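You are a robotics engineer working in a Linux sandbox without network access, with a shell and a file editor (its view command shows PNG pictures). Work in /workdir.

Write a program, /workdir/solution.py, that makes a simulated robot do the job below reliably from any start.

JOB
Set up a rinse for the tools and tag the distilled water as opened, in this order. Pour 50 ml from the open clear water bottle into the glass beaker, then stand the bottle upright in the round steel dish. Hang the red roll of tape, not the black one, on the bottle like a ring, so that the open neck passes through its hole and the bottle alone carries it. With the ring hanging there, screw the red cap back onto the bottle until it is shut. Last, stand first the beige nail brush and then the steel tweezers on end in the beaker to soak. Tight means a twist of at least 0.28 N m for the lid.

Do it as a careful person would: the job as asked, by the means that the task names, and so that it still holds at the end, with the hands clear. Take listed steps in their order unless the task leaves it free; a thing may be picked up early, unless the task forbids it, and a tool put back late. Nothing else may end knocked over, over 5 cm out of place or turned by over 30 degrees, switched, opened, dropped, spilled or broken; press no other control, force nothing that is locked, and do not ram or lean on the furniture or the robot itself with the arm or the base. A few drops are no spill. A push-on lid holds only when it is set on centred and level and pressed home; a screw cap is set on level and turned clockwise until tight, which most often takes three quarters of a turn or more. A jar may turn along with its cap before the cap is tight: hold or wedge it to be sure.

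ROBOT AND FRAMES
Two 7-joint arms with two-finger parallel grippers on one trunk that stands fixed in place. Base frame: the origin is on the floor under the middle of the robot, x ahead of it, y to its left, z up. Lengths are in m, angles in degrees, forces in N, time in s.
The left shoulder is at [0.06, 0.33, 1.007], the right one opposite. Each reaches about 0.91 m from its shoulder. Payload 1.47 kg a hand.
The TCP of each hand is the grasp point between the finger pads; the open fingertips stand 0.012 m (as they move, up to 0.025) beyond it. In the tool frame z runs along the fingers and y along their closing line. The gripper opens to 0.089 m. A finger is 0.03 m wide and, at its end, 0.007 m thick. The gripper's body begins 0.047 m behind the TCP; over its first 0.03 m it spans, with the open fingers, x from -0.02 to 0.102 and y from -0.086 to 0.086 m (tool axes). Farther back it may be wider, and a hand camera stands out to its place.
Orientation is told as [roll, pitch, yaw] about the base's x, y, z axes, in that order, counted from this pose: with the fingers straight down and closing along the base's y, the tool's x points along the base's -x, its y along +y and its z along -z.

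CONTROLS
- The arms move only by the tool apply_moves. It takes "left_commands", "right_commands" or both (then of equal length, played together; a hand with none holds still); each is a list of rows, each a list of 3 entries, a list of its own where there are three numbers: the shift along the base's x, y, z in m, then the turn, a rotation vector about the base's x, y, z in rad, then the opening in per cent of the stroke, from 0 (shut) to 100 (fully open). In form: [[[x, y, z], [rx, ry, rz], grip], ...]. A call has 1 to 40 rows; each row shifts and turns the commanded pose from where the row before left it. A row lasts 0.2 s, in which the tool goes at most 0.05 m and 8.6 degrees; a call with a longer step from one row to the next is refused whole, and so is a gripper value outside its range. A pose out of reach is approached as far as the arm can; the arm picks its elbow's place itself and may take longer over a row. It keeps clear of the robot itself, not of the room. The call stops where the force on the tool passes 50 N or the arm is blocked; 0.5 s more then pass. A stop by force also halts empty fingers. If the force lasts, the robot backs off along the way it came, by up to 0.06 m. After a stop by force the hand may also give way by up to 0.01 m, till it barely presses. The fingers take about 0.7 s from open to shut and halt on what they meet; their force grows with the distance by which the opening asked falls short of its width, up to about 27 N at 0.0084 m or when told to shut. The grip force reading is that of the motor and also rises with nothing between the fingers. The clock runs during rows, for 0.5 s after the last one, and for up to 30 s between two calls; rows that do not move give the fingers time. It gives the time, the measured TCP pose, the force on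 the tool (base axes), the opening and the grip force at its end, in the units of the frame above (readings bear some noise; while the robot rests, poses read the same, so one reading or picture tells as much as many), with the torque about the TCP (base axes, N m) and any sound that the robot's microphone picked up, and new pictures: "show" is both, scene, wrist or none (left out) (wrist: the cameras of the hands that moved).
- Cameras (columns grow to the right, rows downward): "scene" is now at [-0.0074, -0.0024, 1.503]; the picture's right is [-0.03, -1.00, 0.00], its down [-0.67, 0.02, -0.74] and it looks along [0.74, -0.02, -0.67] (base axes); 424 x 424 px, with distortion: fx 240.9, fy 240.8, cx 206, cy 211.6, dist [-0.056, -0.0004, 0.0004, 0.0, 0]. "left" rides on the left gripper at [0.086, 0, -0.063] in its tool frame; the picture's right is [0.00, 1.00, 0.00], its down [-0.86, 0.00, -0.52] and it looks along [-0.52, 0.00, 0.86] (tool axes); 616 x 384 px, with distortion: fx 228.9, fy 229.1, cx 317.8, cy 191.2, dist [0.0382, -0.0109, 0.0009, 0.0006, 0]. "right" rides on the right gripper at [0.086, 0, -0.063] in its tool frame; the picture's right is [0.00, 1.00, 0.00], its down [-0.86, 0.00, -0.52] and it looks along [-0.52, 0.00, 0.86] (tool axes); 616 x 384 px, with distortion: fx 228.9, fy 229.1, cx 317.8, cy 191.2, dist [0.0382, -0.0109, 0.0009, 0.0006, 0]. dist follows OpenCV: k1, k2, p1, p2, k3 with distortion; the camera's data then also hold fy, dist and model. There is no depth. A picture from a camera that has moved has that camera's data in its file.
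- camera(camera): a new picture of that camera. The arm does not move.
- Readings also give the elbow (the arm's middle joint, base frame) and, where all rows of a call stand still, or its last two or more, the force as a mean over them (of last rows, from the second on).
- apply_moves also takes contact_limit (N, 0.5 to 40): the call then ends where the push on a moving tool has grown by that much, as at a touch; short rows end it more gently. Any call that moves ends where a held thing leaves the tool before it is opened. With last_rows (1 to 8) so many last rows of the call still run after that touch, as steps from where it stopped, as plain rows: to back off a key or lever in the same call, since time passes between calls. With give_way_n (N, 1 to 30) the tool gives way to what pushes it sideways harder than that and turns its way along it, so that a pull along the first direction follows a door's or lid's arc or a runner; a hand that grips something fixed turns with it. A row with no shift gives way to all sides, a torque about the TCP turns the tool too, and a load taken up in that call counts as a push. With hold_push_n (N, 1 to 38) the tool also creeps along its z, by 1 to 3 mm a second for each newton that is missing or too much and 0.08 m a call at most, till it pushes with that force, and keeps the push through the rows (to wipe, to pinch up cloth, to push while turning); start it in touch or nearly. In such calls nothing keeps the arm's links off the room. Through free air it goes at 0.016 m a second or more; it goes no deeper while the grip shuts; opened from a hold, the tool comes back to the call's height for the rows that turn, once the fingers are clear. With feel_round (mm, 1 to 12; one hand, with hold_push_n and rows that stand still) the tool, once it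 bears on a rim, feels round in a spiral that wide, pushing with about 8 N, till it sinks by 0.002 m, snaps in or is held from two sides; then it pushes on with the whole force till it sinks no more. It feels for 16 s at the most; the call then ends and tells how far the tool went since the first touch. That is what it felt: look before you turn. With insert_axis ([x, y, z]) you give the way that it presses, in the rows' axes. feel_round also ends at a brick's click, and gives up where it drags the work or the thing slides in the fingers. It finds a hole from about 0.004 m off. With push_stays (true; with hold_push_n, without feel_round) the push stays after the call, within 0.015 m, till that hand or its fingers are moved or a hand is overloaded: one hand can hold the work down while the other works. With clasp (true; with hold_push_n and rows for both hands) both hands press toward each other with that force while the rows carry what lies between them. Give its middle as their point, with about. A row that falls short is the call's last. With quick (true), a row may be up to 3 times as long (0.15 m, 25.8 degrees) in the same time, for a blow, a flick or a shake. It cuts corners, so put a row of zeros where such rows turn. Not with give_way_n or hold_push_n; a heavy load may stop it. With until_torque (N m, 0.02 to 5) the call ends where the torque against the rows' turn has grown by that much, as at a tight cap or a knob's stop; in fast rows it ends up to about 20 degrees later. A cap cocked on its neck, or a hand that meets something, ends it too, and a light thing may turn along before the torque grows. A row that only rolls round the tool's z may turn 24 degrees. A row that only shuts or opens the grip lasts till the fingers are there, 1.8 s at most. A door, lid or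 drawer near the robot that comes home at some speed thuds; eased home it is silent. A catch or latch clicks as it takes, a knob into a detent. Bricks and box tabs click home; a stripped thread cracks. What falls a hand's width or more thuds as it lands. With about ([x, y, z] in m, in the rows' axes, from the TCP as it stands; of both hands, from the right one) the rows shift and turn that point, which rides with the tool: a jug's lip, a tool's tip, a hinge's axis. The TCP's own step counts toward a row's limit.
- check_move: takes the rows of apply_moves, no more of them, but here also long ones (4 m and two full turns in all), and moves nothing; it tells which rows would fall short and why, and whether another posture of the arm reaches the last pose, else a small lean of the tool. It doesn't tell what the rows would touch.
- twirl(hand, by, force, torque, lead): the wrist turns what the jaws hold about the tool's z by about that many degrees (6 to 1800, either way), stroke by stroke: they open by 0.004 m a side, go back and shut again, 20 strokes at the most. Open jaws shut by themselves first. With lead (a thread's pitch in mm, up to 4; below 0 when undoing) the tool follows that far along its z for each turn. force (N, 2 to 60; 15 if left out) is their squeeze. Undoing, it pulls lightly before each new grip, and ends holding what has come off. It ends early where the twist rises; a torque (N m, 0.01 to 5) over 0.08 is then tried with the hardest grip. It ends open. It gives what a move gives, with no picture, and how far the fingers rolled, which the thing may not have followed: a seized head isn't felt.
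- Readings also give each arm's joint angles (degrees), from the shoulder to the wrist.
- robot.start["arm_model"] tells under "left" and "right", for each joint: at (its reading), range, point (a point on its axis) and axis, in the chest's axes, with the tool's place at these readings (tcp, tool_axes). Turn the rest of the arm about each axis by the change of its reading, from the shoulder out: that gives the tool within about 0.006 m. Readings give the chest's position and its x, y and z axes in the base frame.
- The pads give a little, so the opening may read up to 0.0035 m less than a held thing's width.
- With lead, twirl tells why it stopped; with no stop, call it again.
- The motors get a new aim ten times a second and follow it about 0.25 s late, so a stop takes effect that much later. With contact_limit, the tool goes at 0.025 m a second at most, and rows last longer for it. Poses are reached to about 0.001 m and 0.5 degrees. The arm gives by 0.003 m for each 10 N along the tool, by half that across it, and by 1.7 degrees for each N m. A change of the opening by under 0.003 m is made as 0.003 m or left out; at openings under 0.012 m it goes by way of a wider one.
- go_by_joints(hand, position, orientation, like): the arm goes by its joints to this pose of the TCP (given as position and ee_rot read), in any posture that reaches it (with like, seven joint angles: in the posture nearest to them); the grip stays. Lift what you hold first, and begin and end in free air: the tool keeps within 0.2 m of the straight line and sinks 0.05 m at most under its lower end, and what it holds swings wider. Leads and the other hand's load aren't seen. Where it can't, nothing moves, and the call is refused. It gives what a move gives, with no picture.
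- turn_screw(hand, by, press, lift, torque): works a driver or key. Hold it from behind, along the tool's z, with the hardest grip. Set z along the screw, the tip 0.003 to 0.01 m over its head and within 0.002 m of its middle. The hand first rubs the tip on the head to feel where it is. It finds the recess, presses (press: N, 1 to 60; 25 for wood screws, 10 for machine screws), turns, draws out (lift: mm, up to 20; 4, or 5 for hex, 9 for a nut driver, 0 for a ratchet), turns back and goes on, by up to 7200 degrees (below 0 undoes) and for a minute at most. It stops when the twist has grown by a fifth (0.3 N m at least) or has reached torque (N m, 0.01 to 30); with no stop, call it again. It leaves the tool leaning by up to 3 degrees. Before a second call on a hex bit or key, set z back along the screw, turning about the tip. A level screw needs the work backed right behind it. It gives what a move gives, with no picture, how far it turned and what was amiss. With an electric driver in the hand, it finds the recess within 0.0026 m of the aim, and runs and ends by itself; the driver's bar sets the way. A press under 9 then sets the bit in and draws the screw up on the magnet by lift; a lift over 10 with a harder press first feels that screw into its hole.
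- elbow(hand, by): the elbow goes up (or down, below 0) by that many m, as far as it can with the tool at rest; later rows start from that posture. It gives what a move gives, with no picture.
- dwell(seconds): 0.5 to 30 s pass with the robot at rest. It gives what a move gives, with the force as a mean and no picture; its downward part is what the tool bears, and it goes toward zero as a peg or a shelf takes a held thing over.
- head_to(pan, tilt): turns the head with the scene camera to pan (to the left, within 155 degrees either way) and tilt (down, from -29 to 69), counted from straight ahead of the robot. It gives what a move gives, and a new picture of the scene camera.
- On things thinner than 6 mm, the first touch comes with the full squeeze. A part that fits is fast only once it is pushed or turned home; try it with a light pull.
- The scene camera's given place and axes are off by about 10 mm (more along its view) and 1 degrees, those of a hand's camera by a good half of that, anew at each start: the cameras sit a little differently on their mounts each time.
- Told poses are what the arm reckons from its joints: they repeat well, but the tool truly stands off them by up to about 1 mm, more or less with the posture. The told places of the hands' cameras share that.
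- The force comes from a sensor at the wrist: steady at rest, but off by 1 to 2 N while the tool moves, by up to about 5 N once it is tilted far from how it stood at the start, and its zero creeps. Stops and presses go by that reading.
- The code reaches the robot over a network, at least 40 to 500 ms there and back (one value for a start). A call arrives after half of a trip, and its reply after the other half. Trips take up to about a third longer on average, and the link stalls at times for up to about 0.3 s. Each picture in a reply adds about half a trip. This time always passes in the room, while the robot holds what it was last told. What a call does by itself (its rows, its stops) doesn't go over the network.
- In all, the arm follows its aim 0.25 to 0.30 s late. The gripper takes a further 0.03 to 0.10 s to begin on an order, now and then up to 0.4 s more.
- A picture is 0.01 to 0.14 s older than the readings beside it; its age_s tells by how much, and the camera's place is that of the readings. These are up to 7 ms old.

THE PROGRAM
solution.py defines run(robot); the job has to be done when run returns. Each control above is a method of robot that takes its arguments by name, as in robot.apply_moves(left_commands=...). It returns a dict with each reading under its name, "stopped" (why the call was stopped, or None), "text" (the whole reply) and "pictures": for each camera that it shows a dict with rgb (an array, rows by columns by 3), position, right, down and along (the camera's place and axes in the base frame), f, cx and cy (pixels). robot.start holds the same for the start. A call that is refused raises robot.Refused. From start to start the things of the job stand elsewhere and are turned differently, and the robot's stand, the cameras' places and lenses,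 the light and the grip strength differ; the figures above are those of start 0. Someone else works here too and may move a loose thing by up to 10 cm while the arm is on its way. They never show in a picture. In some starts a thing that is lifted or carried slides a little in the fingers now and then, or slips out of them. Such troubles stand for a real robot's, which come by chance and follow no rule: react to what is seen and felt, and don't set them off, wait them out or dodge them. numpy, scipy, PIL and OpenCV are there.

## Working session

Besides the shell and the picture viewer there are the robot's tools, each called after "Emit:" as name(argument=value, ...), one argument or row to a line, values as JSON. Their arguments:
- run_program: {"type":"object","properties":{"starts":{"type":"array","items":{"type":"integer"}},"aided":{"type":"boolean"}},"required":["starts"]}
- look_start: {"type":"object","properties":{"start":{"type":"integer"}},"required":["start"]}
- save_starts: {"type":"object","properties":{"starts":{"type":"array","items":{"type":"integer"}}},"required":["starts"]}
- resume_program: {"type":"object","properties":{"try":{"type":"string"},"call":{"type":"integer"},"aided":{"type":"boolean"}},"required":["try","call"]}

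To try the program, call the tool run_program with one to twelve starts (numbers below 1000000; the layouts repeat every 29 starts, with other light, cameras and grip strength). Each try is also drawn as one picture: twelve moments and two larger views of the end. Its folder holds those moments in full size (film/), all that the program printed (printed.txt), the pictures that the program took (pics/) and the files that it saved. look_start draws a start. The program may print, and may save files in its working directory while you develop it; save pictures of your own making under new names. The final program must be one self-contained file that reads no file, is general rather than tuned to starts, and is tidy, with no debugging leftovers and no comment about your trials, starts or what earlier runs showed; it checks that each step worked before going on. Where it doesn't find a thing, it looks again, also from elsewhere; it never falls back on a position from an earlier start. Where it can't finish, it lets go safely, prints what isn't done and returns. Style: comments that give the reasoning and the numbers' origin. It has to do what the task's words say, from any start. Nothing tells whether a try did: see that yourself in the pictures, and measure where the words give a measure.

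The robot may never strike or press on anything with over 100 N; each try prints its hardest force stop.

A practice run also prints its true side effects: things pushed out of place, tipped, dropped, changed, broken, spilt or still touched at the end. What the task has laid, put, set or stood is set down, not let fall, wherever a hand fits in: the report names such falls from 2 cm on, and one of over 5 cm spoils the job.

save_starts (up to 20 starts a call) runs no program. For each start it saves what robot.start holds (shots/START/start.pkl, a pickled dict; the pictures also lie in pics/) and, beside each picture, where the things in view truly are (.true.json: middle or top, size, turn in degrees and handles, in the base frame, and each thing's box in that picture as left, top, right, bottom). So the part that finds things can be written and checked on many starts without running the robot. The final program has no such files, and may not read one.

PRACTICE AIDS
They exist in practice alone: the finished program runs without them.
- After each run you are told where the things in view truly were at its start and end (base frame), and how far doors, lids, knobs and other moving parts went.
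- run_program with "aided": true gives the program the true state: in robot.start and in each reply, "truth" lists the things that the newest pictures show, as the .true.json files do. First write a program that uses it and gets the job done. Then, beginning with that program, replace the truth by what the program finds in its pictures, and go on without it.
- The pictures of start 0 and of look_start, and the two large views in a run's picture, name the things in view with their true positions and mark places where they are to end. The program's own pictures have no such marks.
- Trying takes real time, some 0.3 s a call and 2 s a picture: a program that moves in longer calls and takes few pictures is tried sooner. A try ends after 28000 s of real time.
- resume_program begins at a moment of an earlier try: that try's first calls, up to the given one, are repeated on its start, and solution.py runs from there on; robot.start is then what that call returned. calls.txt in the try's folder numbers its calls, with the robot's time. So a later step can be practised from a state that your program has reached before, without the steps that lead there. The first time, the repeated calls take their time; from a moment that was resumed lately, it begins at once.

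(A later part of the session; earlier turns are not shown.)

```bash
cd /workdir; cat src/f_job.py
```

```text
# ------------------------------------------------------------------------------------- pouring

AMOUNT = 50.0                # ml
EMPTY_BOTTLE = 0.5           # N; with it, the model below has 2.25 N begin to run at 92 degrees


def first_drop(weight):
    """The tilt at which a bottle of this weight begins to run: where its water reaches the lip."""
    heights, step = np.linspace(0.003, BOTTLE_H, 120, retstep=True)
    radii = np.interp(heights, [SHOULDER_H, NECK_H], [BOTTLE_R - 0.001, MOUTH_R - 0.003])
    tilts = np.arange(110, 30, -0.5)
    level = radii[-1] - (BOTTLE_H - heights) / np.tan(np.radians(tilts))[:, None]
    level = np.clip(level / radii, -1, 1)
    kept = (radii ** 2 * (np.arccos(level) - level * np.sqrt(1 - level ** 2))).sum(1) * step * 1e6
    return np.interp((weight - EMPTY_BOTTLE) / ML, kept, tilts)


def likelihood(error, spread):
    """Near to a normal density, but with tails that a stray reading cannot empty."""
    return (1 + (error / spread) ** 2 / 6) ** -3.5


class Stream:
    """How much has run out: many guesses at how the bottle runs, weighed against the scale.

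    As weighed on this bottle, each degree beyond the first drop lets out 27 ml in the end, and
    what is still to come falls off with a time constant of 4.5 s.
    """

    def __init__(self, onset, time):
        chance = np.random.default_rng(0)
        off, (a, b, c) = chance.uniform(-3, 3, 40000), chance.normal(size=(3, 40000))
        self.onset, self.weights = onset + off, likelihood(off, 0.5)
        self.per_degree, self.fade = 27 * np.exp(0.15 * a), 4.5 * np.exp(0.2 * b)
        self.zero = 1.2 * c      # ml; the error in the weight of the full bottle
        self.out, self.tilt, self.time = np.zeros(len(off)), 0.0, time
        self.force_zeros = []    # what each reading since the last move makes of the force's zero

    def after(self, seconds):
        to_come = np.maximum(self.per_degree * (self.tilt - self.onset) - self.out, 0)
        return self.out + to_come * (1 - np.exp(-seconds / self.fade))

    def amount(self, seconds_ahead=0.0):
        return np.average(self.after(seconds_ahead), weights=self.weights)

    def tilt_for(self, amount):
        """The tilt that lets out less than this in the end, in five cases out of six."""
        tilts = self.onset + amount / self.per_degree
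        order = np.argsort(tilts)
        return np.interp(self.weights.sum() / 6, np.cumsum(self.weights[order]), tilts[order])

    def tilted(self, tilt, time):
        self.out, self.time = self.after(time - self.time), time
        self.tilt, self.force_zeros = tilt, []

    def weighed(self, by_torque, by_force, time):
        """Take in the two readings of the loss, in ml."""
        self.out, self.time = self.after(time - self.time), time
        self.weights *= likelihood(by_torque - self.out - self.zero, 4)
        if self.force_zeros:
            self.weights *= likelihood(by_force - self.out - np.mean(self.force_zeros[-6:], 0), 2)
        self.force_zeros.append(by_force - self.out)
        self.weights /= self.weights.sum()


# ------------------------------------------------------------------------------------- the job

HOLD_H = 0.11                    # where the bottle is held for its cap, clear of the other hand
RING_H = 0.202                   # the tape's underside, once it rests on the bottle's shoulder
CAP_SET_H, CAP_SHUT_H = 0.227, 0.224    # the cap's rim: set on the thread, and screwed down


class Job(Cell):
    """The steps. Each can be begun again after a Trouble, and then does what is still missing."""

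    def __init__(self, robot):
        super().__init__(robot)
        self.poured = 0.0
        self.water = None        # the bottle's weight
        self.brush = None        # how it stands, in the beaker's axes
        self.gap = None          # from the beaker's axis to the room beside the brush

    def dish_poses(self, azimuth):
        """With the bottle over the dish, where its foot clears the beaker too, and down in it."""
        hand, dish = self.right, self.where(DISH)
        down = pose(dish[:3, 3] + DISH_FLOOR * UP, hand.upright(2, azimuth))
        return hand.carrying(at_height(down, BENCH + BEAKER_H + 0.02)), hand.carrying(down)

    def within_reach(self, dish):
        """The nearest place in which the right hand can stand the bottle and the left one cap it.

        The distances from the shoulders are 2.5 cm less than the arms' models allow for that.
        """
        for hand, reach in ((self.right, 0.875), (self.left, 0.62)):
            out = (dish[:3, 3] - hand.arm.points[0]) * [1, 1, 0]
            dish = shifted(dish, -unit(out) * max(np.linalg.norm(out) - reach, 0))
        return dish

    def draw_dish_near(self):
        """If the dish is out of reach, the left hand hooks its shut fingers in and draws it back."""
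        hand, dish = self.left, self.where(DISH)
        pull = difference(dish, self.within_reach(dish))[0]
        if np.linalg.norm(pull) < 0.018:
            return
        with suppress(NoWay):
            self.park(self.right)
        options = []
        for yaw, pitch in product(range(0, 360, 30), (0, 20, -20)):
            tips = pose(dish[:3, 3] + (DISH_FLOOR + 0.012) * UP, from_angles([0, pitch, yaw]))
            tool = shifted(backed(tips, tip_reach(0)), 0.025 * unit(pull))
            end = shifted(tool, pull + 0.027 * unit(pull))       # they meet the wall 0.052 from its middle
            options.append(Option([Leg(backed(tool, 0.09), 0)] + [
                Leg(p, 0, near=(DISH,)) for p in (tool, end, shifted(end, 0.08 * UP - 0.02 * unit(pull)))],
                abs(pitch) / 50))
        over, down, end, out = (leg.tool for leg in self.go(hand, options, 'to the dish').legs)
        self.confirm(DISH, hand.look())
        hand.way_out = [over]
        if hand.touch(down, step=0.005) > 0.004:
            raise Trouble('the fingers met something on their way into the dish')
        hand.way_out = [out]
        hand.move(end, step=0.008)
        self.places[DISH] = shifted(dish, pull)

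    def take_bottle(self):
        hand = self.right
        if hand.holds is BOTTLE:
            return
        bottle, dish = self.where(BOTTLE), self.within_reach(self.where(DISH))

        def then(tool):
            # The posture cannot be changed later, so it has to allow the pour and the dish too.
            lifted = shifted(tool, 0.13 * UP)
            over = pose([*dish[:2, 3], lifted[2, 3]],
                        axes_from(heading(bearing(dish[:3, 3] - hand.arm.points[0]) + 5), UP))
            return [Leg(p, 0.07, near=(BOTTLE,))
                    for p in (lifted, lifted @ pose(axes=turn(UP, 105)), lifted, over)]

        self.reach_for(hand, BOTTLE, side_grasps(GRASP_H, bearing(bottle[:3, 3] - hand.arm.points[0])),
                       then)
        tare = hand.weight(4)
        self.lift(hand, BOTTLE)
        self.water = hand.weight(4) - tare

    def spout(self, azimuth, tilt, aside=False):
        """The tool's pose that holds the bottle at this tilt, with its lip over the beaker.

        The heights keep the bottle's side 2 cm from the rim. Aside, the camera sees all of the
        rim, and the hand is higher than the beaker.
        """
        hand, along, right = self.right, heading(azimuth), heading(azimuth - 90)
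        roll = turn(along, tilt)
        height = np.interp(tilt, [0, 45, 70, 80, 90], [0.27, 0.19, 0.06, 0.035, 0.022])
        lip = self.where(BEAKER)[:3, 3] + (BEAKER_H + height) * UP - 0.005 * right
        if aside:
            lip += 0.03 * right - 0.08 * along + np.interp(tilt, [45, 70], [0, 0.065]) * UP
        return hand.carrying(pose(lip - roll @ (BOTTLE_H * UP + MOUTH_R * right),
                                  roll @ hand.upright(2, azimuth)))

    def pour(self):
        hand = self.right
        if self.poured >= AMOUNT - 3:
            return
        self.take_bottle()
        self.where(BEAKER)
        self.park(self.left)
        onset = first_drop(self.water - self.poured * ML)
        rest = onset - 3 - 0.15 * abs(onset - 92)       # the model is surest near 92 degrees
        steep = min(70, rest - 10)

        def lead_in(azimuth):
            return [self.spout(azimuth, tilt, True) for tilt in (0, steep * 0.65, steep)]

        options = [Option([hand.leg(tool) for tool in lead_in(azimuth)]
                          + [hand.leg(self.spout(azimuth, tilt), (BEAKER,)) for tilt in (steep, onset + 6)],
                          abs(azimuth - 15) / 100, azimuth) for azimuth in range(-30, 81, 10)]
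        azimuth = self.go(hand, options, 'to the beaker').note
        hand.way_out = lead_in(azimuth)[::-1]
        hand.move(*lead_in(azimuth)[1:], step=0.03, degrees=6)
        self.confirm(BEAKER, hand.look(), trust=0.4)
        hand.way_out.insert(0, self.spout(azimuth, steep))
        hand.move(*(self.spout(azimuth, tilt) for tilt in (steep, (steep + rest) / 2, rest)),
                  step=0.02, degrees=3)
        self.confirm(BEAKER, hand.look(), trust=0)
        hand.move(self.spout(azimuth, rest))
        self.let_run(azimuth, rest, onset)
        print(f'poured {self.poured:.0f} ml')
        hand.back_out()

    def let_run(self, azimuth, rest, onset):
        """Tilt on in small steps, and back to `rest` as the amount is reached; then weigh again."""
        hand, before = self.right, self.poured
        full = hand.weight(12)
        self.confirm(BEAKER, hand.look(), trust=0)
        stream = Stream(onset, self.readings['t'])

        def tilt_to(tilt):
            hand.move(self.spout(azimuth, tilt), degrees=3)
            stream.tilted(lean(hand.thing), self.readings['t'] - 0.3)    # a call ends with a rest

        def weigh():
            stream.weighed(*(full - hand.weigh()) / ML, self.readings['t'])
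            self.poured = before + stream.amount()

        deadline = self.readings['t'] + 120
        while self.poured < AMOUNT - 3:
            # Aiming up to 35 ml ahead, and 7 ml beyond in the end, gives a stream of 10 and at last
            # 2 ml a second. It runs on for 0.9 s after the order to stop; a reading takes 1 s.
            while before + stream.amount(0.9 + 0.5) < AMOUNT:
                if self.readings['t'] > deadline:
                    raise Trouble('no more water comes out of the bottle')
                tilt = stream.tilt_for(min(AMOUNT - before + 7, stream.amount() + 35))
                readings = len(stream.force_zeros)               # taken at this tilt
                if stream.tilt < rest + 1 or (readings >= 4 and tilt > stream.tilt + 0.15) or readings >= 12:
                    tilt_to(max(tilt, stream.tilt + 0.15))
                else:
                    weigh()
            tilt_to(rest)
            for _ in range(8):
                weigh()

    def stand_bottle(self):
        if BOTTLE not in self.delivered:
            self.set_in_dish()

        def seen(view):
            views = [self.clear_view(v) for v in (view, self.left.look())]
            place = track(BOTTLE, views, self.places[BOTTLE])
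            if place is not None:
                self.places[BOTTLE] = place
            return place is not None

        self.verify(BOTTLE, self.right, shifted(self.where(BOTTLE), SHOULDER_H * UP), seen,
                    'the bottle is not standing in the dish')
        if apart(self.places[BOTTLE], self.places[DISH]) > DISH_FLOOR_R - BOTTLE_R:
            self.delivered.discard(BOTTLE)
            raise Trouble('the bottle is not standing on the flat of the dish')

    def set_in_dish(self):
        """The bottle hides the dish from its own hand, so the other hand's camera guides it."""
        hand = self.right
        self.take_bottle()
        self.draw_dish_near()
        self.park(self.left)
        options = [Option([hand.leg(over), hand.leg(down, (DISH,)),
                           Leg(backed(down, 0.13), STROKE, near=(DISH,))], abs(azimuth - 42) / 100, azimuth)
                   for azimuth in range(0, 91, 10) for over, down in [self.dish_poses(azimuth)]]
        azimuth = self.go(hand, options, 'to the dish').note
        self.confirm(DISH, self.watch(self.left, self.places[DISH][:3, 3] + DISH_H * UP))
        hand.look()
        over, down = self.dish_poses(azimuth)
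        hand.way_out = [over]
        hand.move(shifted(down, (DISH_H - DISH_FLOOR + 0.012) * UP), step=0.025)
        self.confirm(DISH, self.left.look())
        hand.look()
        short = hand.touch(shifted(self.dish_poses(azimuth)[1], -0.012 * UP), step=0.004)
        if not 0.002 < short < 0.022:
            raise Trouble('the bottle did not meet the floor of the dish')
        self.places[BOTTLE] = pose([*hand.thing[:2, 3], BENCH + DISH_FLOOR])
        self.deliver(hand, STROKE, backed(hand.tool, 0.13))

    def deliver(self, hand, opening, *way_out):
        self.delivered.add(hand.holds)
        hand.way_out = list(way_out)
        hand.release(opening)
        hand.back_out()

    def on_neck(self, azimuth, height, back=0.0):
        """The left tool's pose with its load on the bottle's axis; `back` is away from the camera."""
        hand, bottle = self.left, self.places[BOTTLE]
        return hand.carrying(pose(bottle[:3, 3] + height * UP - back * heading(azimuth),
                                  hand.upright(0, azimuth)))

    def bring_to_neck(self, lowest, roll=0):
        """Bring the left hand's load over the neck, with the camera looking straight down on it."""
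        hand, options = self.left, []
        for azimuth in range(0, 360, 15):
            over = self.on_neck(azimuth, BOTTLE_H + 0.025)
            legs = [hand.leg(self.on_neck(azimuth, BOTTLE_H + 0.04, 0.05))]
            legs += [hand.leg(over @ pose(axes=turn(UP, a)), (BOTTLE,)) for a in (-roll, roll, 0)]
            options.append(Option(legs + [hand.leg(self.on_neck(azimuth, lowest), (BOTTLE,))], 0, azimuth))
        return self.go(hand, options, 'to the neck').note

    def lower_on_neck(self, azimuth, seat):
        """Lower the load over the neck until it rests. Returns how far above its seat that is."""
        hand = self.left
        hand.move(self.on_neck(azimuth, BOTTLE_H + 0.009), step=0.02)
        hand.way_out = [shifted(hand.tool, 0.03 * UP)]
        hand.look()
        hand.move(self.on_neck(azimuth, BOTTLE_H + 0.004))
        return hand.touch(self.on_neck(azimuth, seat - 0.008)) - 0.008

    def hang_tape(self):
        hand = self.left
        if TAPE not in self.delivered:
            self.where(BOTTLE)
            self.take(hand, TAPE, top_grasps(TAPE, 0.005))
            azimuth = self.bring_to_neck(RING_H)
            self.confirm(BOTTLE, hand.look())
            if abs(self.lower_on_neck(azimuth, RING_H)) > 0.007:
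                raise Trouble('the tape did not come down on the shoulder of the bottle')
            self.deliver(hand, STROKE, self.on_neck(azimuth, BOTTLE_H + 0.025),
                         self.on_neck(azimuth, BOTTLE_H + 0.04, 0.05))
        self.verify(TAPE, hand, shifted(self.places[BOTTLE], RING_H * UP), self.see_ring,
                    'the tape is not hanging on the bottle')

    def see_ring(self, view):
        """Whether the tape hangs on the bottle. It centres itself, so it marks the neck too."""
        before = self.places[BOTTLE]
        ring = track(TAPE, [self.clear_view(view)], shifted(before, RING_H * UP))
        if ring is not None:
            self.places[BOTTLE] = shifted(ring, -RING_H * UP)
            if apart(ring, before) > 0.015:
                raise Trouble('the bottle had been moved')
        return ring is not None

    def screw_cap(self):
        hand, helper = self.left, self.right
        if CAP in self.delivered:
            return
        self.take(hand, CAP, top_grasps(CAP, 0.009))
        azimuth = self.bring_to_neck(CAP_SET_H, roll=60)
        if not self.see_ring(hand.look()):
            raise Trouble('the ring is no longer to be seen on the bottle')
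        self.hold_bottle()
        self.see_ring(hand.look())                # the fingers draw the bottle to their middle
        if self.lower_on_neck(azimuth, CAP_SET_H) > 0.008:
            hand.play(rows_through([hand.tool] * 3, 0), hold_push_n=5, feel_round=4)
        if abs(hand.thing[2, 3] - self.places[BOTTLE][2, 3] - CAP_SET_H) > 0.007:
            raise Trouble('the cap did not come down on the thread')
        self.tighten()
        self.deliver(hand, GRIPS[CAP].opening, *hand.way_out)
        helper.release(STROKE)
        helper.back_out()

    def tighten(self):
        """Turn the cap until it resists with 0.4 N m, safely above the 0.28 that count as tight.

        A cap that is cocked on its thread resists too, but early and aslant; it is taken off again.
        """
        hand, turned = self.left, dict(hand='left', force=25)
        reply = hand.command('twirl', by=900, torque=0.4, lead=3, **turned)
        place, support = fit(CAP, [hand.view(self.call('camera', camera='left'))],
                             shifted(self.places[BOTTLE], CAP_SHUT_H * UP),
                             np.array([0.002, 0.002, 0.004, 0.05, 0.05, 0]))
        askew = support > 0.5 and (lean(place) > 7 or place[2, 3] > self.places[BOTTLE][2, 3] + CAP_SET_H + 0.004)
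        if askew or 'torque' not in (reply['stopped'] or '') or abs(reply['fingers rolled']) < 120:
            hand.command('twirl', by=-540, torque=0.6, lead=-3, **turned)
            raise Trouble('the cap did not screw down level and tight')

    def hold_bottle(self):
        hand = self.right
        options = [Option([Leg(backed(tool, 0.13, 0.03), STROKE),
                           Leg(tool, STROKE, near=(BOTTLE,))], cost, grasp)
                   for cost, grasp in side_grasps(HOLD_H, 42) for tool in [self.places[BOTTLE] @ grasp]]
        grasp = self.go(hand, options, 'to the bottle').note
        hand.way_out = [backed(self.places[BOTTLE] @ grasp, 0.11), hand.tool]
        self.see_ring(self.left.look())
        hand.move(backed(self.places[BOTTLE] @ grasp, 0.07), step=0.03)
        if hand.touch(self.places[BOTTLE] @ grasp, force=3, step=0.005) > 0.004:
            raise Trouble('the fingers met something on their way to the bottle')
        hand.seize(BOTTLE)

    def on_end(self, size, azimuth, offset, height):
        """The right tool's pose with its load upended, the free end this far over the beaker's floor."""
        hand = self.right
        free = -np.sign(inverse(hand.grasp)[0, 3])
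        axes = axes_from(heading(azimuth), -free * UP)
        end = self.places[BEAKER][:3, 3] + offset + (BEAKER_FLOOR + height) * UP
        return hand.carrying(pose(end - axes @ [free * size[0] / 2, 0, size[2] / 2], axes))

    def soak(self, kind, size, grasps, offset, play):
        """Stand a tool in the beaker, `offset(azimuth)` from its axis. Returns the tool's pose."""
        hand, over = self.right, BEAKER_H + 0.015
        self.take(hand, kind, grasps)
        self.where(BEAKER)
        self.park(self.left)
        options = []
        for azimuth in range(0, 360, 20):
            above, inside = (self.on_end(size, azimuth, offset(azimuth), h) for h in (over, 0.01))
            # A camera below the fingers sees all of the rim from a little way back and up; one
            # above them has to look past them.
            shifts = ([0.06 * heading(azimuth) + 0.05 * UP] if above[2, 0] < 0 else
                      [0.09 * heading(azimuth) + side * 0.12 * above[:3, 1] for side in (1, -1)])
            options += [Option([hand.leg(shifted(above, shift)), hand.leg(above), hand.leg(inside, (BEAKER,)),
                                Leg(backed(inside, 0.06, 0.06), hand.width + play, near=(BEAKER,))], 0, azimuth)
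                        for shift in shifts]
        azimuth = self.go(hand, options, 'to the beaker').note
        self.confirm(BEAKER, hand.look(), trust=0.5)
        hand.move(self.on_end(size, azimuth, offset(azimuth), over), step=0.025)
        hand.way_out = [hand.tool]
        hand.look()
        # The brush is hardly longer than the beaker is deep, so a finger meets the rim while its
        # end is still 1 to 2 cm over the floor. The tweezers reach the floor.
        height = hand.touch(self.on_end(size, azimuth, offset(azimuth), -0.008), step=0.004) - 0.008
        if not -0.007 < height < 0.024:
            raise Trouble(f'the {kind.name} did not come down to the floor of the beaker')
        standing = shifted(hand.thing, -height * UP)
        self.let_go_in_beaker(play)
        return standing

    def let_go_in_beaker(self, play):
        """Open the fingers by `play`. Where they reach into the beaker, they first rise for room."""
        hand, opening = self.right, self.right.width + play
        fingers = placed(hand.tool, finger_spheres(hand.width))
        inside = BENCH + BEAKER_H - (fingers[:, 2] - fingers[:, 3]).min()
        for rise in (0.001 + 0.3 * max(inside, 0), 0.008, 0.008):
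            hand.move(shifted(hand.tool, rise * UP))
            hand.move(opening=opening)
            if hand.width > opening - 0.0015:
                break
            hand.move(opening=0)                  # wedged in the rim, they would lift the beaker
        self.deliver(hand, opening, backed(hand.tool, 0.04, 0.01), backed(hand.tool, 0.06, 0.06))

    def soak_brush(self):
        if NAIL_BRUSH not in self.delivered:
            if not self.right.holds:
                self.where(NAIL_BRUSH)
            ways = [(0.7, 72, -1, 0.024), (0.9, 82, -1, 0.022), (1.1, 92, -1, 0.021)]
            if self.guise(NAIL_BRUSH) is not BRUSH_ON_BACK:    # there, only steep fingers reach its wood
                ways += [(0, 50, 1, 0.027), (0.2, 42, 1, 0.027), (0.2, 60, 1, 0.026)]
            grasps = [(cost, end_grasp(NAIL_BRUSH, BRUSH[0], end, tilt, camera, depth, 0.003))
                      for end in (1, -1) for cost, tilt, camera, depth in ways]
            # Its bristles go near the wall, which leaves room behind its flat back.
            standing = self.soak(NAIL_BRUSH, BRUSH, grasps, lambda azimuth: -0.004 * heading(azimuth), 0.0055)
            self.brush = inverse(self.places[BEAKER]) @ standing
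        self.verify(NAIL_BRUSH, self.right, shifted(self.where(BEAKER), BEAKER_H * UP), self.see_brush,
                    'the nail brush is not standing in the beaker', from_here=False)

    def see_brush(self, view):
        """Whether the brush stands in the beaker. Also finds the widest room beside it."""
        beaker = self.confirm(BEAKER, view)
        place, support = fit(self.guise(NAIL_BRUSH), [view], beaker @ self.brush,
                             np.array([0.001, 0.006, 0.006, 0.2, 0.08, 0.08]), slack=0.012)
        if support > 0.4:
            spots = circle(0.022)
            lines = apply(inverse(place) @ beaker, spots[:, None] + np.outer([0.005, BEAKER_H], UP))
            outside = np.maximum(abs(lines - BRUSH[2] / 2 * UP) - BRUSH / 2, 0)
            self.gap = spots[np.argmax(np.linalg.norm(outside, axis=2).min(1))]
        return support > 0.4

    def soak_tweezers(self):
        if STEEL_TWEEZERS not in self.delivered:
            # They lie only 9 mm high, so the fingertips go right down to the bench.
            grasps = [(cost, end_grasp(STEEL_TWEEZERS, TWEEZERS[0], -1, tilt, camera, 0.021, 0.0005))
                      for cost, tilt, camera in ((0, 90, -1), (0.4, 80, -1), (0.6, 100, -1), (1, 70, -1),
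                                                 (1.5, 60, 1))]
            self.soak(STEEL_TWEEZERS, TWEEZERS, grasps, lambda azimuth: self.gap, 0.018)
        # They were felt on the beaker's floor, but hardly show there; on the bench they would.
        view = self.watch(self.right, self.where(BEAKER)[:3, 3] + BEAKER_H * UP, (0.2, 0.26), 10)
        beaker = self.confirm(BEAKER, view)
        fallen = find(STEEL_TWEEZERS, [view], beaker[:2, 3] + [[-0.16], [0.16]])
        if fallen is not None and apart(fallen, beaker) > 0.06:
            self.delivered.discard(STEEL_TWEEZERS)
            self.places[STEEL_TWEEZERS] = fallen
            raise Trouble('the tweezers have fallen beside the beaker')

    def clear_hands(self):
        for hand in self.hands:
            self.park(hand)

    def recover(self, regrasp):
        """Bring both hands back into free air. The left goes first, as it works above the right."""
        for hand in self.hands:
            if not hand.holds and hand.opening == 0:
                hand.release(min(hand.width + 0.02, STROKE))
            hand.back_out()
        for hand in self.hands:
            if hand.holds and regrasp:
                self.put_down(hand)


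def persist(job, name, step):
    """Try a step up to seven times. After every third failure, what is held is taken anew."""
    for failures in range(7):
        try:
            if failures:
                job.recover(regrasp=failures % 3 == 0)
            step()
            return True
        except Trouble as trouble:
            print(f'{name}: {trouble}')
    return False


def run(robot):
    job = Job(robot)
    steps = [('look the bench over', job.survey),
             ('pour 50 ml into the beaker', job.pour),
             ('stand the bottle in the dish', job.stand_bottle),
             ('hang the red tape on the bottle', job.hang_tape),
             ('screw the cap on', job.screw_cap),
             ('stand the nail brush in the beaker', job.soak_brush),
             ('stand the tweezers in the beaker', job.soak_tweezers)]
    while steps and persist(job, *steps[0]):
        steps.pop(0)
    persist(job, 'let go', lambda: job.recover(regrasp=True))
    persist(job, 'take the hands away', job.clear_hands)
    print('not done: ' + '; '.join(name for name, _ in steps) if steps else 'done')
```

```bash
cd /workdir; cat src/e_hand.py
```

```text
# ----------------------------------------------------------------------------------- the hands

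LEVER = 0.155                # from the wrist's sensor to the TCP
ML = 0.00981                 # what a millilitre of water weighs


def rows_through(poses, opening, step=0.04, degrees=7.5):
    """Rows for straight moves through the poses. Each move begins and ends at half speed."""
    rows = []
    for a, b in zip(poses, poses[1:]):
        shift, spin = difference(a, b)
        count = int(np.ceil(max(np.linalg.norm(shift) / step,
                                np.degrees(np.linalg.norm(spin)) / degrees, 1e-6)))
        shares = np.r_[0.5, np.ones(count - 1), 0.5] / count if count > 1 else [1.0]
        rows += [[(share * shift).tolist(), (share * spin).tolist(), opening / STROKE * 100]
                 for share in shares]
    return rows


class Hand:
    """One arm with its gripper and its camera, and what it holds."""

    def __init__(self, cell, name):
        self.cell, self.name = cell, name
        self.arm, self.eye = Arm(cell.readings, name), Eye()
        self.opening = STROKE    # as last asked for
        self.holds = None        # the kind of thing that it carries
        self.grasp = None        # that thing's pose in tool axes
        self.way_out = []        # the poses that lead back from close work into free air

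    def read(self, key):
        return np.array(self.cell.readings[f'{self.name}_{key}'])

    @property
    def tool(self):
        return pose(self.read('position'), from_angles(self.read('ee_rot')))

    @property
    def width(self):
        return float(self.read('gripper_width'))

    @property
    def posture(self):
        return np.radians(self.read('joint angles'))

    @property
    def thing(self):
        return self.tool @ self.grasp

    @property
    def load(self):
        return placed(self.grasp, np.array(self.holds.spheres)) if self.holds else NO_SPHERES

    @property
    def spheres(self):
        """All of the arm, without its load."""
        return np.vstack([placed(self.tool, np.vstack([PALM, finger_spheres(self.width)])),
                          self.arm.links(self.posture)])

    def carrying(self, place):
        """The tool's pose that puts the held thing in this place."""
        return place @ inverse(self.grasp)

    def leg(self, tool, near=()):
        return Leg(tool, self.width if self.holds else self.opening, self.load, near)

    def upright(self, axis, azimuth):
        """Axes for the held thing: upright, and turned to give a tool axis this bearing."""
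        return turn(UP, azimuth - bearing(inverse(self.grasp)[:3, axis]))

    def command(self, control, **arguments):
        """Call a control that moves the arm, and see that the load is still there afterwards."""
        reply = self.cell.call(control, **arguments)
        if self.holds and self.width < GRIPS[self.holds].width * 0.4:
            kind = self.holds
            self.cell.lose(kind, self.thing)
            self.holds = None
            raise Trouble(f'the {kind.name} slipped out of the fingers')
        return reply

    def play(self, rows, **options):
        """Play rows, 40 to a call. Returns why they were stopped, or None."""
        for first in range(0, len(rows), 40):
            reply = self.command('apply_moves', **{f'{self.name}_commands': rows[first:first + 40]},
                                 **options)
            if reply['stopped']:
                return reply['stopped']
        return None

    def move(self, *poses, opening=None, **pace):
        """Move in straight lines through free air."""
        if opening is not None:
            self.opening = opening
        poses = poses or [self.tool]
        stopped = self.play(rows_through([self.tool, *poses], self.opening, **pace))
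        shift, spin = difference(self.tool, poses[-1])
        if stopped or np.linalg.norm(shift) > 0.008 or np.linalg.norm(spin) > 0.06:
            raise Trouble(f'the {self.name} hand did not get there: {stopped or "out of reach"}')

    def touch(self, target, force=2, step=0.002):
        """Move toward a pose until something pushes back. Returns how far short that was."""
        way = unit(difference(self.tool, target)[0])
        self.play(rows_through([self.tool, target], self.opening, step), contact_limit=force)
        return difference(self.tool, target)[0] @ way

    def can_reach(self, poses):
        rows = rows_through([self.tool, *poses], self.opening, step=9, degrees=360)
        try:
            reply = self.cell.call('check_move', **{f'{self.name}_commands': rows})
        except Refusal:
            return False
        return f'{self.name} hand would fall short' not in reply

    def seize(self, kind):
        """Shut the fingers, and make sure by their width that they have the thing."""
        self.move(opening=0)
        if abs(self.width - GRIPS[kind].width) > GRIPS[kind].tolerance:
            found = self.width
            self.move(opening=GRIPS[kind].opening)
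            raise Trouble(f'the fingers shut to {found * 1000:.0f} mm, not on the {kind.name}')

    def release(self, opening):
        self.holds = None
        self.move(opening=opening)

    def back_out(self):
        poses, self.way_out = self.way_out, []
        if poses:
            self.move(*poses, step=0.025, degrees=5)

    def view(self, reply):
        return View(reply['pictures'][self.name], self.eye, self.tool, self.width)

    def look(self):
        """Take a picture, and see in it how the load now lies in the fingers."""
        view = self.view(self.cell.call('camera', camera=self.name))
        if self.holds and self.holds.outlines:
            # Between two flat pads a thing can only slide, and turn about their closing line. A
            # turn can look much like a slide, and of the bottle too little shows to fit it anew
            # each time: so the simpler guess wins unless another fits clearly better.
            guise = self.cell.guise(self.holds)
            fits = [(fit(looks, [view], self.thing, np.array([slide, slide / 5, slide, 0, pitch, 0]),
                         self.tool @ pose(0.012 * UP), slack=0.008), bonus)
                    for looks in (BRUSH_ON_SIDE if guise in BRUSH_ON_SIDE else [guise])
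                    for slide, pitch, bonus in ((0, 0, 0.35 * (self.holds is BOTTLE)),
                                                (0.005, 0, 0.2), (0.005, 0.1, 0))]
            (place, support), _ = max(fits, key=lambda f: f[0][1] + f[1])
            if support > 0.4:
                self.grasp = inverse(self.tool) @ place
        return view

    def weigh(self):
        """Two readings of the load in N, for a level tool: by the torque and by the force.

        The torque about the wrist's sensor scatters by 0.04 N, but keeps its zero. The mean force
        scatters by only 0.012 N, but its zero jumps by some 0.15 N whenever the arm moves.
        """
        self.command('dwell', seconds=0.5)
        along = self.tool[:3, 2]
        torque = self.read('torque') + np.cross(LEVER * along, self.read('ft_force'))
        return np.array([torque @ np.cross(UP, along) / LEVER, -self.read('mean force')[2]])

    def weight(self, readings):
        return np.mean([self.weigh()[0] for _ in range(readings)])


@dataclass
class Grip:
    """How a kind of thing is taken."""
    opening: float           # of the fingers on their way to it
    width: float             # what they read once shut on it: its size less the pads' give
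    tolerance: float
    stages: tuple            # where the hand stops to look: (back along the tool, up)
    lift: float = 0.055      # enough to clear the clutter


GRIPS = {BOTTLE: Grip(STROKE, 0.0704, 0.005, ((0.11, 0.13), (0.09, 0.04), (0.06, 0)), 0.12),
         TAPE: Grip(STROKE, 0.061, 0.004, ((0.13, 0), (0.035, 0))),
         CAP: Grip(0.06, 0.0346, 0.003, ((0.13, 0), (0.035, 0))),
         NAIL_BRUSH: Grip(0.06, 0.036, 0.003, ((0.09, 0.06), (0.04, 0.01))),
         STEEL_TWEEZERS: Grip(0.03, 0.0045, 0.003, ((0.07, 0.05), (0.02, 0.01)))}
GRASP_H = 0.14               # on the bottle, high enough for the camera to see its collar


def side_grasps(height, best):
    return [(abs(azimuth - best) / 100, pose(height * UP, axes_from(heading(azimuth), UP)))
            for azimuth in range(-30, 91, 10)]


def top_grasps(kind, clearance):
    height = tip_reach(GRIPS[kind].width) + clearance
    return [(0, pose(height * UP, from_angles([0, 0, yaw]))) for yaw in range(0, 360, 15)]


def end_grasp(kind, length, end, tilt, camera, depth, clearance):
    """A grasp on one end of a lying tool, tilted so that the hand stays out of the beaker.

    The fingertips reach `depth` along the tool. With camera = 1 the camera faces its free end.
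    """
    inward, (cos, sin, _) = -end * X, heading(tilt)
    axes = axes_from(cos * inward - sin * UP, camera * (sin * inward + cos * UP))
    corners = np.array([[x, 0, tip_reach(GRIPS[kind].width)] for x in (-0.015, 0.015)]) @ axes.T
    return pose((depth - length / 2 - (corners @ inward).max()) * inward
                + (clearance - corners[:, 2].min()) * UP, axes)


def rough_grasps(kind):
    """Grasps from all sides, good enough to carry a thing a short way."""
    if kind is BOTTLE:
        return side_grasps(GRASP_H, 30)
    if kind.long:
        frames = [pose(x * X, turn(X, roll)) for x in (-0.03, 0, 0.025) for roll in (0, -20, 20)]
    else:
        frames = [pose(axes=turn(UP, yaw)) for yaw in range(0, 180, 20)]
    clearances, grasps = (0.001,) if kind is STEEL_TWEEZERS else (0.002, TWEEZERS[2] + 0.004), []
    for frame, tilt, camera, clearance in product(frames, range(50, 131, 20), (1, -1), clearances):
        tool = frame @ end_grasp(kind, 0, 1, tilt, camera, 0.012, 0)
        tips = placed(tool, finger_spheres(GRIPS[kind].opening))
        grasps.append((lean(frame) / 20 + abs(tilt - 90) / 100 + 30 * clearance,
                       shifted(tool, max(clearance - 0.002 - (tips[:, 2] - tips[:, 3]).min(), clearance) * UP)))
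    return grasps


# ------------------------------------------------------------------- the robot at its workbench

# Four views for each hand (TCP; roll, pitch, yaw). They overlap, and they differ in all three
# angles, which the calibration needs; the fingertips stay 6 cm over the bottle.
SURVEY = {'left': [([0.54, 0.42, 1.07], [0, 0, 50]), ([0.56, 0.34, 1.10], [-18, 25, 30]),
                   ([0.58, 0.20, 1.08], [22, 0, 15]), ([0.52, 0.14, 1.10], [0, 0, 0])],
          'right': [([0.52, -0.08, 1.10], [0, 0, 5]), ([0.58, -0.16, 1.08], [-22, 0, -10]),
                    ([0.55, -0.34, 1.07], [0, 0, -45]), ([0.56, -0.30, 1.10], [18, 25, -25])]}


class Cell:
    """Both hands, and where the things were last seen."""

    def __init__(self, robot):
        self.robot, self.readings = robot, dict(robot.start)
        self.hands = self.left, self.right = [Hand(self, name) for name in HANDS]
        self.places = {}         # of the things that stand on their own
        self.lost = {}           # where a missing thing was last
        self.guises = {}         # how those look that were found again
        self.delivered = set()   # the things that have been let go of where they belong
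        self.area, self.overview = REACH, []

    def call(self, control, **arguments):
        try:
            reply = getattr(self.robot, control)(**arguments)
        except self.robot.Refused as refusal:
            raise Refusal(f'{control} was refused: {refusal}') from refusal
        self.readings.update(reply)
        return reply

    def other(self, hand):
        return self.right if hand is self.left else self.left

    def guise(self, kind):
        return self.guises.get(kind, kind)

    def lose(self, kind, place):
        self.places.pop(kind, None)
        self.lost[kind] = place[:3, 3]

    # Moving

    def planner(self, hand):
        columns = {kind: np.array([[*apply(place, x * X)[:2], radius, place[2, 3] + height]
                                   for x, radius, height in kind.columns])
                   for kind, place in self.places.items()}
        other = self.other(hand)
        return Planner(hand.arm, np.vstack([other.spheres, placed(other.tool, other.load)]),
                       columns, self.area[0], NO_SPHERES if hand.holds is BOTTLE else hand.load)

    def go(self, hand, options, purpose):
        """Move to the first pose of the best option that can be carried through; return it."""
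        hand.back_out()
        planner = self.planner(hand)
        rated = planner.shortlist(options)
        for swings in range(1 if hand.holds is BOTTLE else 5):
            ways = sorted(planner.by_rows(hand.tool, hand.posture, rated), key=lambda way: way.cost)
            way = next((way for way in ways[:12]
                        if hand.can_reach(way.via + [leg.tool for leg in way.option.legs])), None)
            # An open bottle is never swung, and nothing else is while the rows do well enough.
            if hand.holds is not BOTTLE and (not way or way.cost > rated[0][0] + 1.3 + 2 * swings):
                better = sorted((other for other in planner.by_joints(hand.tool, hand.posture, rated)
                                 if not way or other.cost < way.cost), key=lambda way: way.cost)
                if any(self.swing(hand, planner, other.posture) for other in better[:12]):
                    continue
            if way:
                entry, pace = way.option.legs[0], dict(step=0.03, degrees=6) if hand.holds else {}
                hand.move(*way.via, entry.tool, opening=0 if hand.holds else entry.width, **pace)
                return way.option
        raise NoWay(f'the {hand.name} hand has no free way {purpose}')

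    def swing(self, hand, planner, posture):
        """Change the arm's posture, up in free air. Returns whether there was a route to try."""
        leg = hand.leg(planner.gate(hand.tool))
        poses, gap = planner.path(hand.tool, [leg])
        (cost,), (start,) = planner.follow([poses], hand.posture[None], planner.link_gap(hand.posture))
        rises = np.isfinite(cost + tightness(gap, planner.hand_gap(poses[:1], leg)[0]))
        route = planner.joint_route(start if rises else hand.posture, posture, leg)
        if route is None:
            return False
        if rises and len(poses) > 2:
            hand.move(leg.tool)
        for q in route:
            tool = hand.arm.forward(q[None])[0][0]
            try:
                reply = hand.command('go_by_joints', hand=hand.name, position=tool[:3, 3].tolist(),
                                     orientation=to_angles(tool[:3, :3]).tolist(),
                                     like=np.degrees(q).tolist())
            except Refusal:
                break
            if reply['stopped']:
                raise Trouble(f'the {hand.name} arm was stopped: {reply["stopped"]}')
        return True

    def park(self, hand):
        """Take a hand up and out to its own side, where it is in nobody's way."""
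        side = 1 if hand is self.left else -1
        if hand.tool[1, 3] * side > 0.4 and hand.tool[2, 3] > 1.05 and not hand.way_out:
            return
        options = [Option([hand.leg(pose([x, side * y, z], axes))])
                   for x, y, z in ((0.46, 0.48, 1.12), (0.56, 0.44, 1.1))
                   for axes in [turn(UP, side * a) @ hand.tool[:3, :3] for a in (-30, 0, 30, 60)]
                   + [from_angles([0, 0, side * a]) for a in (0, 50) if hand.holds is not BOTTLE]]
        self.go(hand, options, 'to its side')

    # Seeing

    def survey(self):
        """Look the bench over, calibrate the cameras on it, and find what can be found."""
        views = [hand.view(self.readings) for hand in self.hands]
        for stop in range(4):
            rows = [rows_through([hand.tool, pose(position, from_angles(angles))], STROKE)
                    for hand in self.hands for position, angles in [SURVEY[hand.name][stop]]]
            length = max(map(len, rows)) + 2                   # two still rows, for sharp pictures
            left, right = (r + [[[0, 0, 0], [0, 0, 0], 100]] * (length - len(r)) for r in rows)
            reply = self.call('apply_moves', left_commands=left, right_commands=right, show='wrist')
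            views += [hand.view(reply) for hand in self.hands]
        if calibrate(views) < 200:
            raise Trouble('the pictures share too few points to calibrate the cameras')
        learn_wood(views)
        self.overview = views[2:]
        self.area = bench_area(self.overview)
        for kind in KINDS:
            place = find(kind, [self.clear_view(view, kind) for view in self.overview], self.area)
            if place is not None:
                self.places[kind] = place

    def clear_view(self, view, kind=None):
        """The view without the loads, the other arm and, if another kind is sought, the bottle.

        Its red collar could pass for the cap, and its water's edge for the beaker's rim.
        """
        bodies = [placed(hand.tool, hand.load) for hand in self.hands if hand.holds]
        if view not in self.overview:
            bodies += [sphere[None] for hand in self.hands if hand.eye is not view.eye
                       for sphere in hand.spheres]
        if kind not in (None, BOTTLE) and BOTTLE in self.places:
            bodies.append(placed(self.places[BOTTLE], np.array([[0, 0, 0.04, BOTTLE_R], [0, 0, 0.215, 0.036]])))
        return view.without(bodies)

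    def watch(self, hand, point, distances=(0.28, 0.36, 0.45, 0.55), steep=1.0):
        """Bring a hand's camera to face a point, and look. `steep` favours views from above."""
        planner, options = self.planner(hand), []
        for yaw, pitch, distance in product(range(0, 360, 30), (-14, 5, 25), distances):
            axes = from_angles([0, pitch, yaw])          # the camera then looks 45 to 84 degrees down
            along = axes @ [-0.52, 0, 0.86]
            eye = point - distance * along
            options.append(Option([Leg(pose(eye - axes @ [0.086, 0, -0.063], axes), STROKE)],
                                  4 * distance + steep * (1 + along[2]) + planner.blindness(eye, point)))
        self.go(hand, options, 'to look')
        return hand.look()

    def where(self, kind):
        """A thing's place. If it is not known, look for it from one place after another."""
        if kind in self.places:
            return self.places[kind]
        (front, right), (_, left) = self.area
        spots = [np.array([front + 0.15, y, BENCH]) for y in np.linspace(right + 0.12, left - 0.12, 6)]
        if kind in self.lost:
            last = np.r_[self.lost[kind][:2], BENCH]
            spots = [last] + sorted(spots, key=lambda spot: np.linalg.norm(spot - last))
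        views = []
        for spot in spots:
            free = [hand for hand in self.hands if not hand.holds]
            hand = min(free, key=lambda hand: np.linalg.norm(hand.arm.points[0] - spot))
            try:
                self.park(self.other(hand))
                # Until the bottle is found, the hand has to stay above wherever it may be.
                high = BOTTLE not in self.places and self.right.holds is not BOTTLE
                view = self.watch(hand, spot, (0.5, 0.6) if high else (0.34, 0.42, 0.5, 0.6), steep=4)
            except Trouble:
                continue
            views.append(self.clear_view(view, kind))
            floor = BENCH + DISH_FLOOR * (kind is BOTTLE and kind in self.delivered)
            found = [(merit, place, guise) for guise in GUISES.get(kind, [kind])
                     for merit, place in finds(guise, views[-2:], self.area, floor)]
            if found:
                _, self.places[kind], self.guises[kind] = max(found, key=lambda f: f[0])
                return self.places[kind]
        raise Trouble(f'found no {kind.name} anywhere')

    def confirm(self, kind, view, trust=1.0):
        """Bring a thing's place up to date; if it is far off, the plan that led here is void.

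        `trust` is the view's share in the new place. A slanting view may be 5 mm off, and a glimpse
        of a short piece of the outline can tell only that the thing is still there.
        """
        before, guise = self.places[kind], self.guise(kind)
        place = track(guise, [self.clear_view(view, kind)], before)
        if place is None:
            self.lose(kind, before)
            raise Trouble(f'lost sight of the {kind.name}')
        if kind is NAIL_BRUSH and not guise.lopsided and place[:3, 0] @ before[:3, 0] < 0:
            place = place @ pose(axes=turn(UP, 180))                       # its ends look alike
        if apart(place, before) > 0.015 or (kind.long and place[:3, 0] @ before[:3, 0] < 0.98):
            self.places[kind] = place
            raise Trouble(f'the {kind.name} had been moved')
        self.places[kind] = shifted(place, (1 - trust) * difference(place, before)[0])
        return self.places[kind]

    def glance(self, view):
        """Notice if a tall thing near the hand has been moved, before the hand can hit it.

        The view was not chosen to show it, so only a clear sighting counts.
        """
        for kind in (BOTTLE, BEAKER, DISH):
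            if kind in self.places and apart(self.places[kind], view.tool) < 0.35:
                before = self.places[kind]
                place = track(kind, [self.clear_view(view, kind)], before, doubt=2)
                if place is not None and apart(place, before) > 0.015:
                    self.places[kind] = place
                    raise Trouble(f'the {kind.name} had been moved')

    def verify(self, kind, hand, place, seen, failure, from_here=True):
        """Look at a thing that has been let go of: from where the hand is, then from above."""
        if from_here and seen(hand.look()):
            return
        for distances in ((0.2, 0.26), (0.32, 0.4)):
            if seen(self.watch(hand, place[:3, 3], distances, 10)):
                return
        self.delivered.discard(kind)
        self.lose(kind, place)
        raise Trouble(failure)

    # Taking things

    def reach_for(self, hand, kind, *how):
        """Close in on a thing. If it is hemmed in, first set it down somewhere with more room."""
        try:
            self.close_in(hand, kind, *how)
        except NoWay:
            self.close_in(hand, kind, rough_grasps(kind))
            self.lift(hand, kind)
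            self.put_down(hand)
            self.close_in(hand, kind, *how)

    def close_in(self, hand, kind, grasps, then=lambda tool: []):
        """Put the open fingers round a thing, looking on the way.

        `grasps` are (cost, the tool's pose in the thing's axes); `then` gives legs that have to be
        possible afterwards.
        """
        place, grip = self.where(kind), GRIPS[kind]
        self.park(self.other(hand))
        corner = place[:2, 3] - 0.1
        wood = bench_map(self.overview, bare, BENCH, np.array([corner, corner + 0.2]))[0]
        options = []
        for cost, grasp in grasps:
            tool = place @ grasp
            tips = placed(tool, finger_spheres(grip.opening))
            tips = tips[tips[:, 2] < BENCH + CLUTTER]
            if len(tips):                         # the fingertips should come down on bare wood
                cost += 0.5 * (1 - sample(wood, (tips[:, :2] - corner) / CELL).mean())
            legs = [Leg(backed(tool, *stage), grip.opening, near=(kind,))
                    for stage in (*grip.stages, (0, 0))]
            legs[0].near = ()
            options.append(Option(legs + then(tool), cost, grasp))
        grasp = self.go(hand, options, f'to the {kind.name}').note
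        hand.way_out = [hand.tool]
        for stage in (*grip.stages[1:], None):
            view = hand.look()
            tool = self.confirm(kind, view) @ grasp
            self.glance(view)
            if stage:
                hand.move(backed(tool, *stage), step=0.03)
        if hand.touch(tool, force=4, step=0.005) > 0.004:
            raise Trouble(f'the fingers met something on their way to the {kind.name}')

    def lift(self, hand, kind):
        """Take the thing that lies between the fingers, and raise it."""
        hand.seize(kind)
        hand.holds, hand.grasp = kind, inverse(hand.tool) @ self.places.pop(kind)
        hand.way_out = [shifted(hand.tool, GRIPS[kind].lift * UP)]
        hand.back_out()
        hand.look()

    def take(self, hand, kind, grasps):
        if hand.holds is not kind:
            self.reach_for(hand, kind, grasps)
            self.lift(hand, kind)

    def free_spots(self, hand):
        """The best places for a hand's load: bare wood, away from the other things, and near."""
        wood = cv2.blur(bench_map(self.overview, bare, BENCH, self.area)[0], (5, 5)) > 0.5
        room = cv2.distanceTransform(np.pad(wood, 1).astype(np.uint8), cv2.DIST_L2, 5) * CELL
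        spots = []
        for row, column in 15 * np.argwhere(room[::15, ::15] > 0.6 * hand.holds.radius):
            spot = pose([*(self.area[0] + CELL * np.array([column, row])), BENCH])
            # The hand that takes it up again needs room too; it comes from a little to the right.
            wrist = shifted(spot, -0.15 * heading(bearing(spot[:3, 3] - hand.arm.points[0]) + 25))
            gap = min((apart(point, place) - kind.radius for kind, place in self.places.items()
                       for point in ([spot, wrist] if kind in (BOTTLE, BEAKER) else [spot])), default=1)
            cramped = max(hand.holds.radius + 0.02 - room[row, column], 0)
            far = max(apart(spot, pose(hand.arm.points[0])) - 0.55, 0)
            spots.append((50 * cramped + 10 * (max(0.2 - gap, 0) + far) + 2 * apart(spot, hand.tool), spot))
        return sorted(spots, key=lambda spot: spot[0])[:12]

    def put_down(self, hand):
        """Set the load down on the bench; a long thing so that its closed end faces the arm."""
        kind, grip, options = hand.holds, GRIPS[hand.holds], []
        with suppress(NoWay):
            self.park(self.other(hand))
        for cost, spot in self.free_spots(hand):
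            outward = bearing(spot[:3, 3] - hand.arm.points[0])
            for yaw in ((-25, 0, 25, 180) if kind.long else range(0, 360, 30)):
                tool = hand.carrying(spot @ pose(axes=turn(UP, outward + yaw)))
                legs = [hand.leg(shifted(tool, grip.lift * UP)), hand.leg(tool, (kind,)),
                        Leg(backed(tool, *grip.stages[0]), grip.opening, near=(kind,))]
                options.append(Option(legs, cost + 2 * (kind is STEEL_TWEEZERS and yaw == 180), tool))
        tool = self.go(hand, options, f'to put the {kind.name} down').note
        hand.way_out = [hand.tool]
        hand.move(shifted(tool, 0.04 * UP), step=0.025)
        if hand.touch(shifted(tool, -0.008 * UP), step=0.004) > 0.022:
            raise Trouble(f'the {kind.name} met something on its way down')
        self.places[kind] = at_height(hand.thing, BENCH)
        hand.way_out = [backed(hand.tool, *grip.stages[0])]
        hand.release(grip.opening)
        hand.back_out()
```

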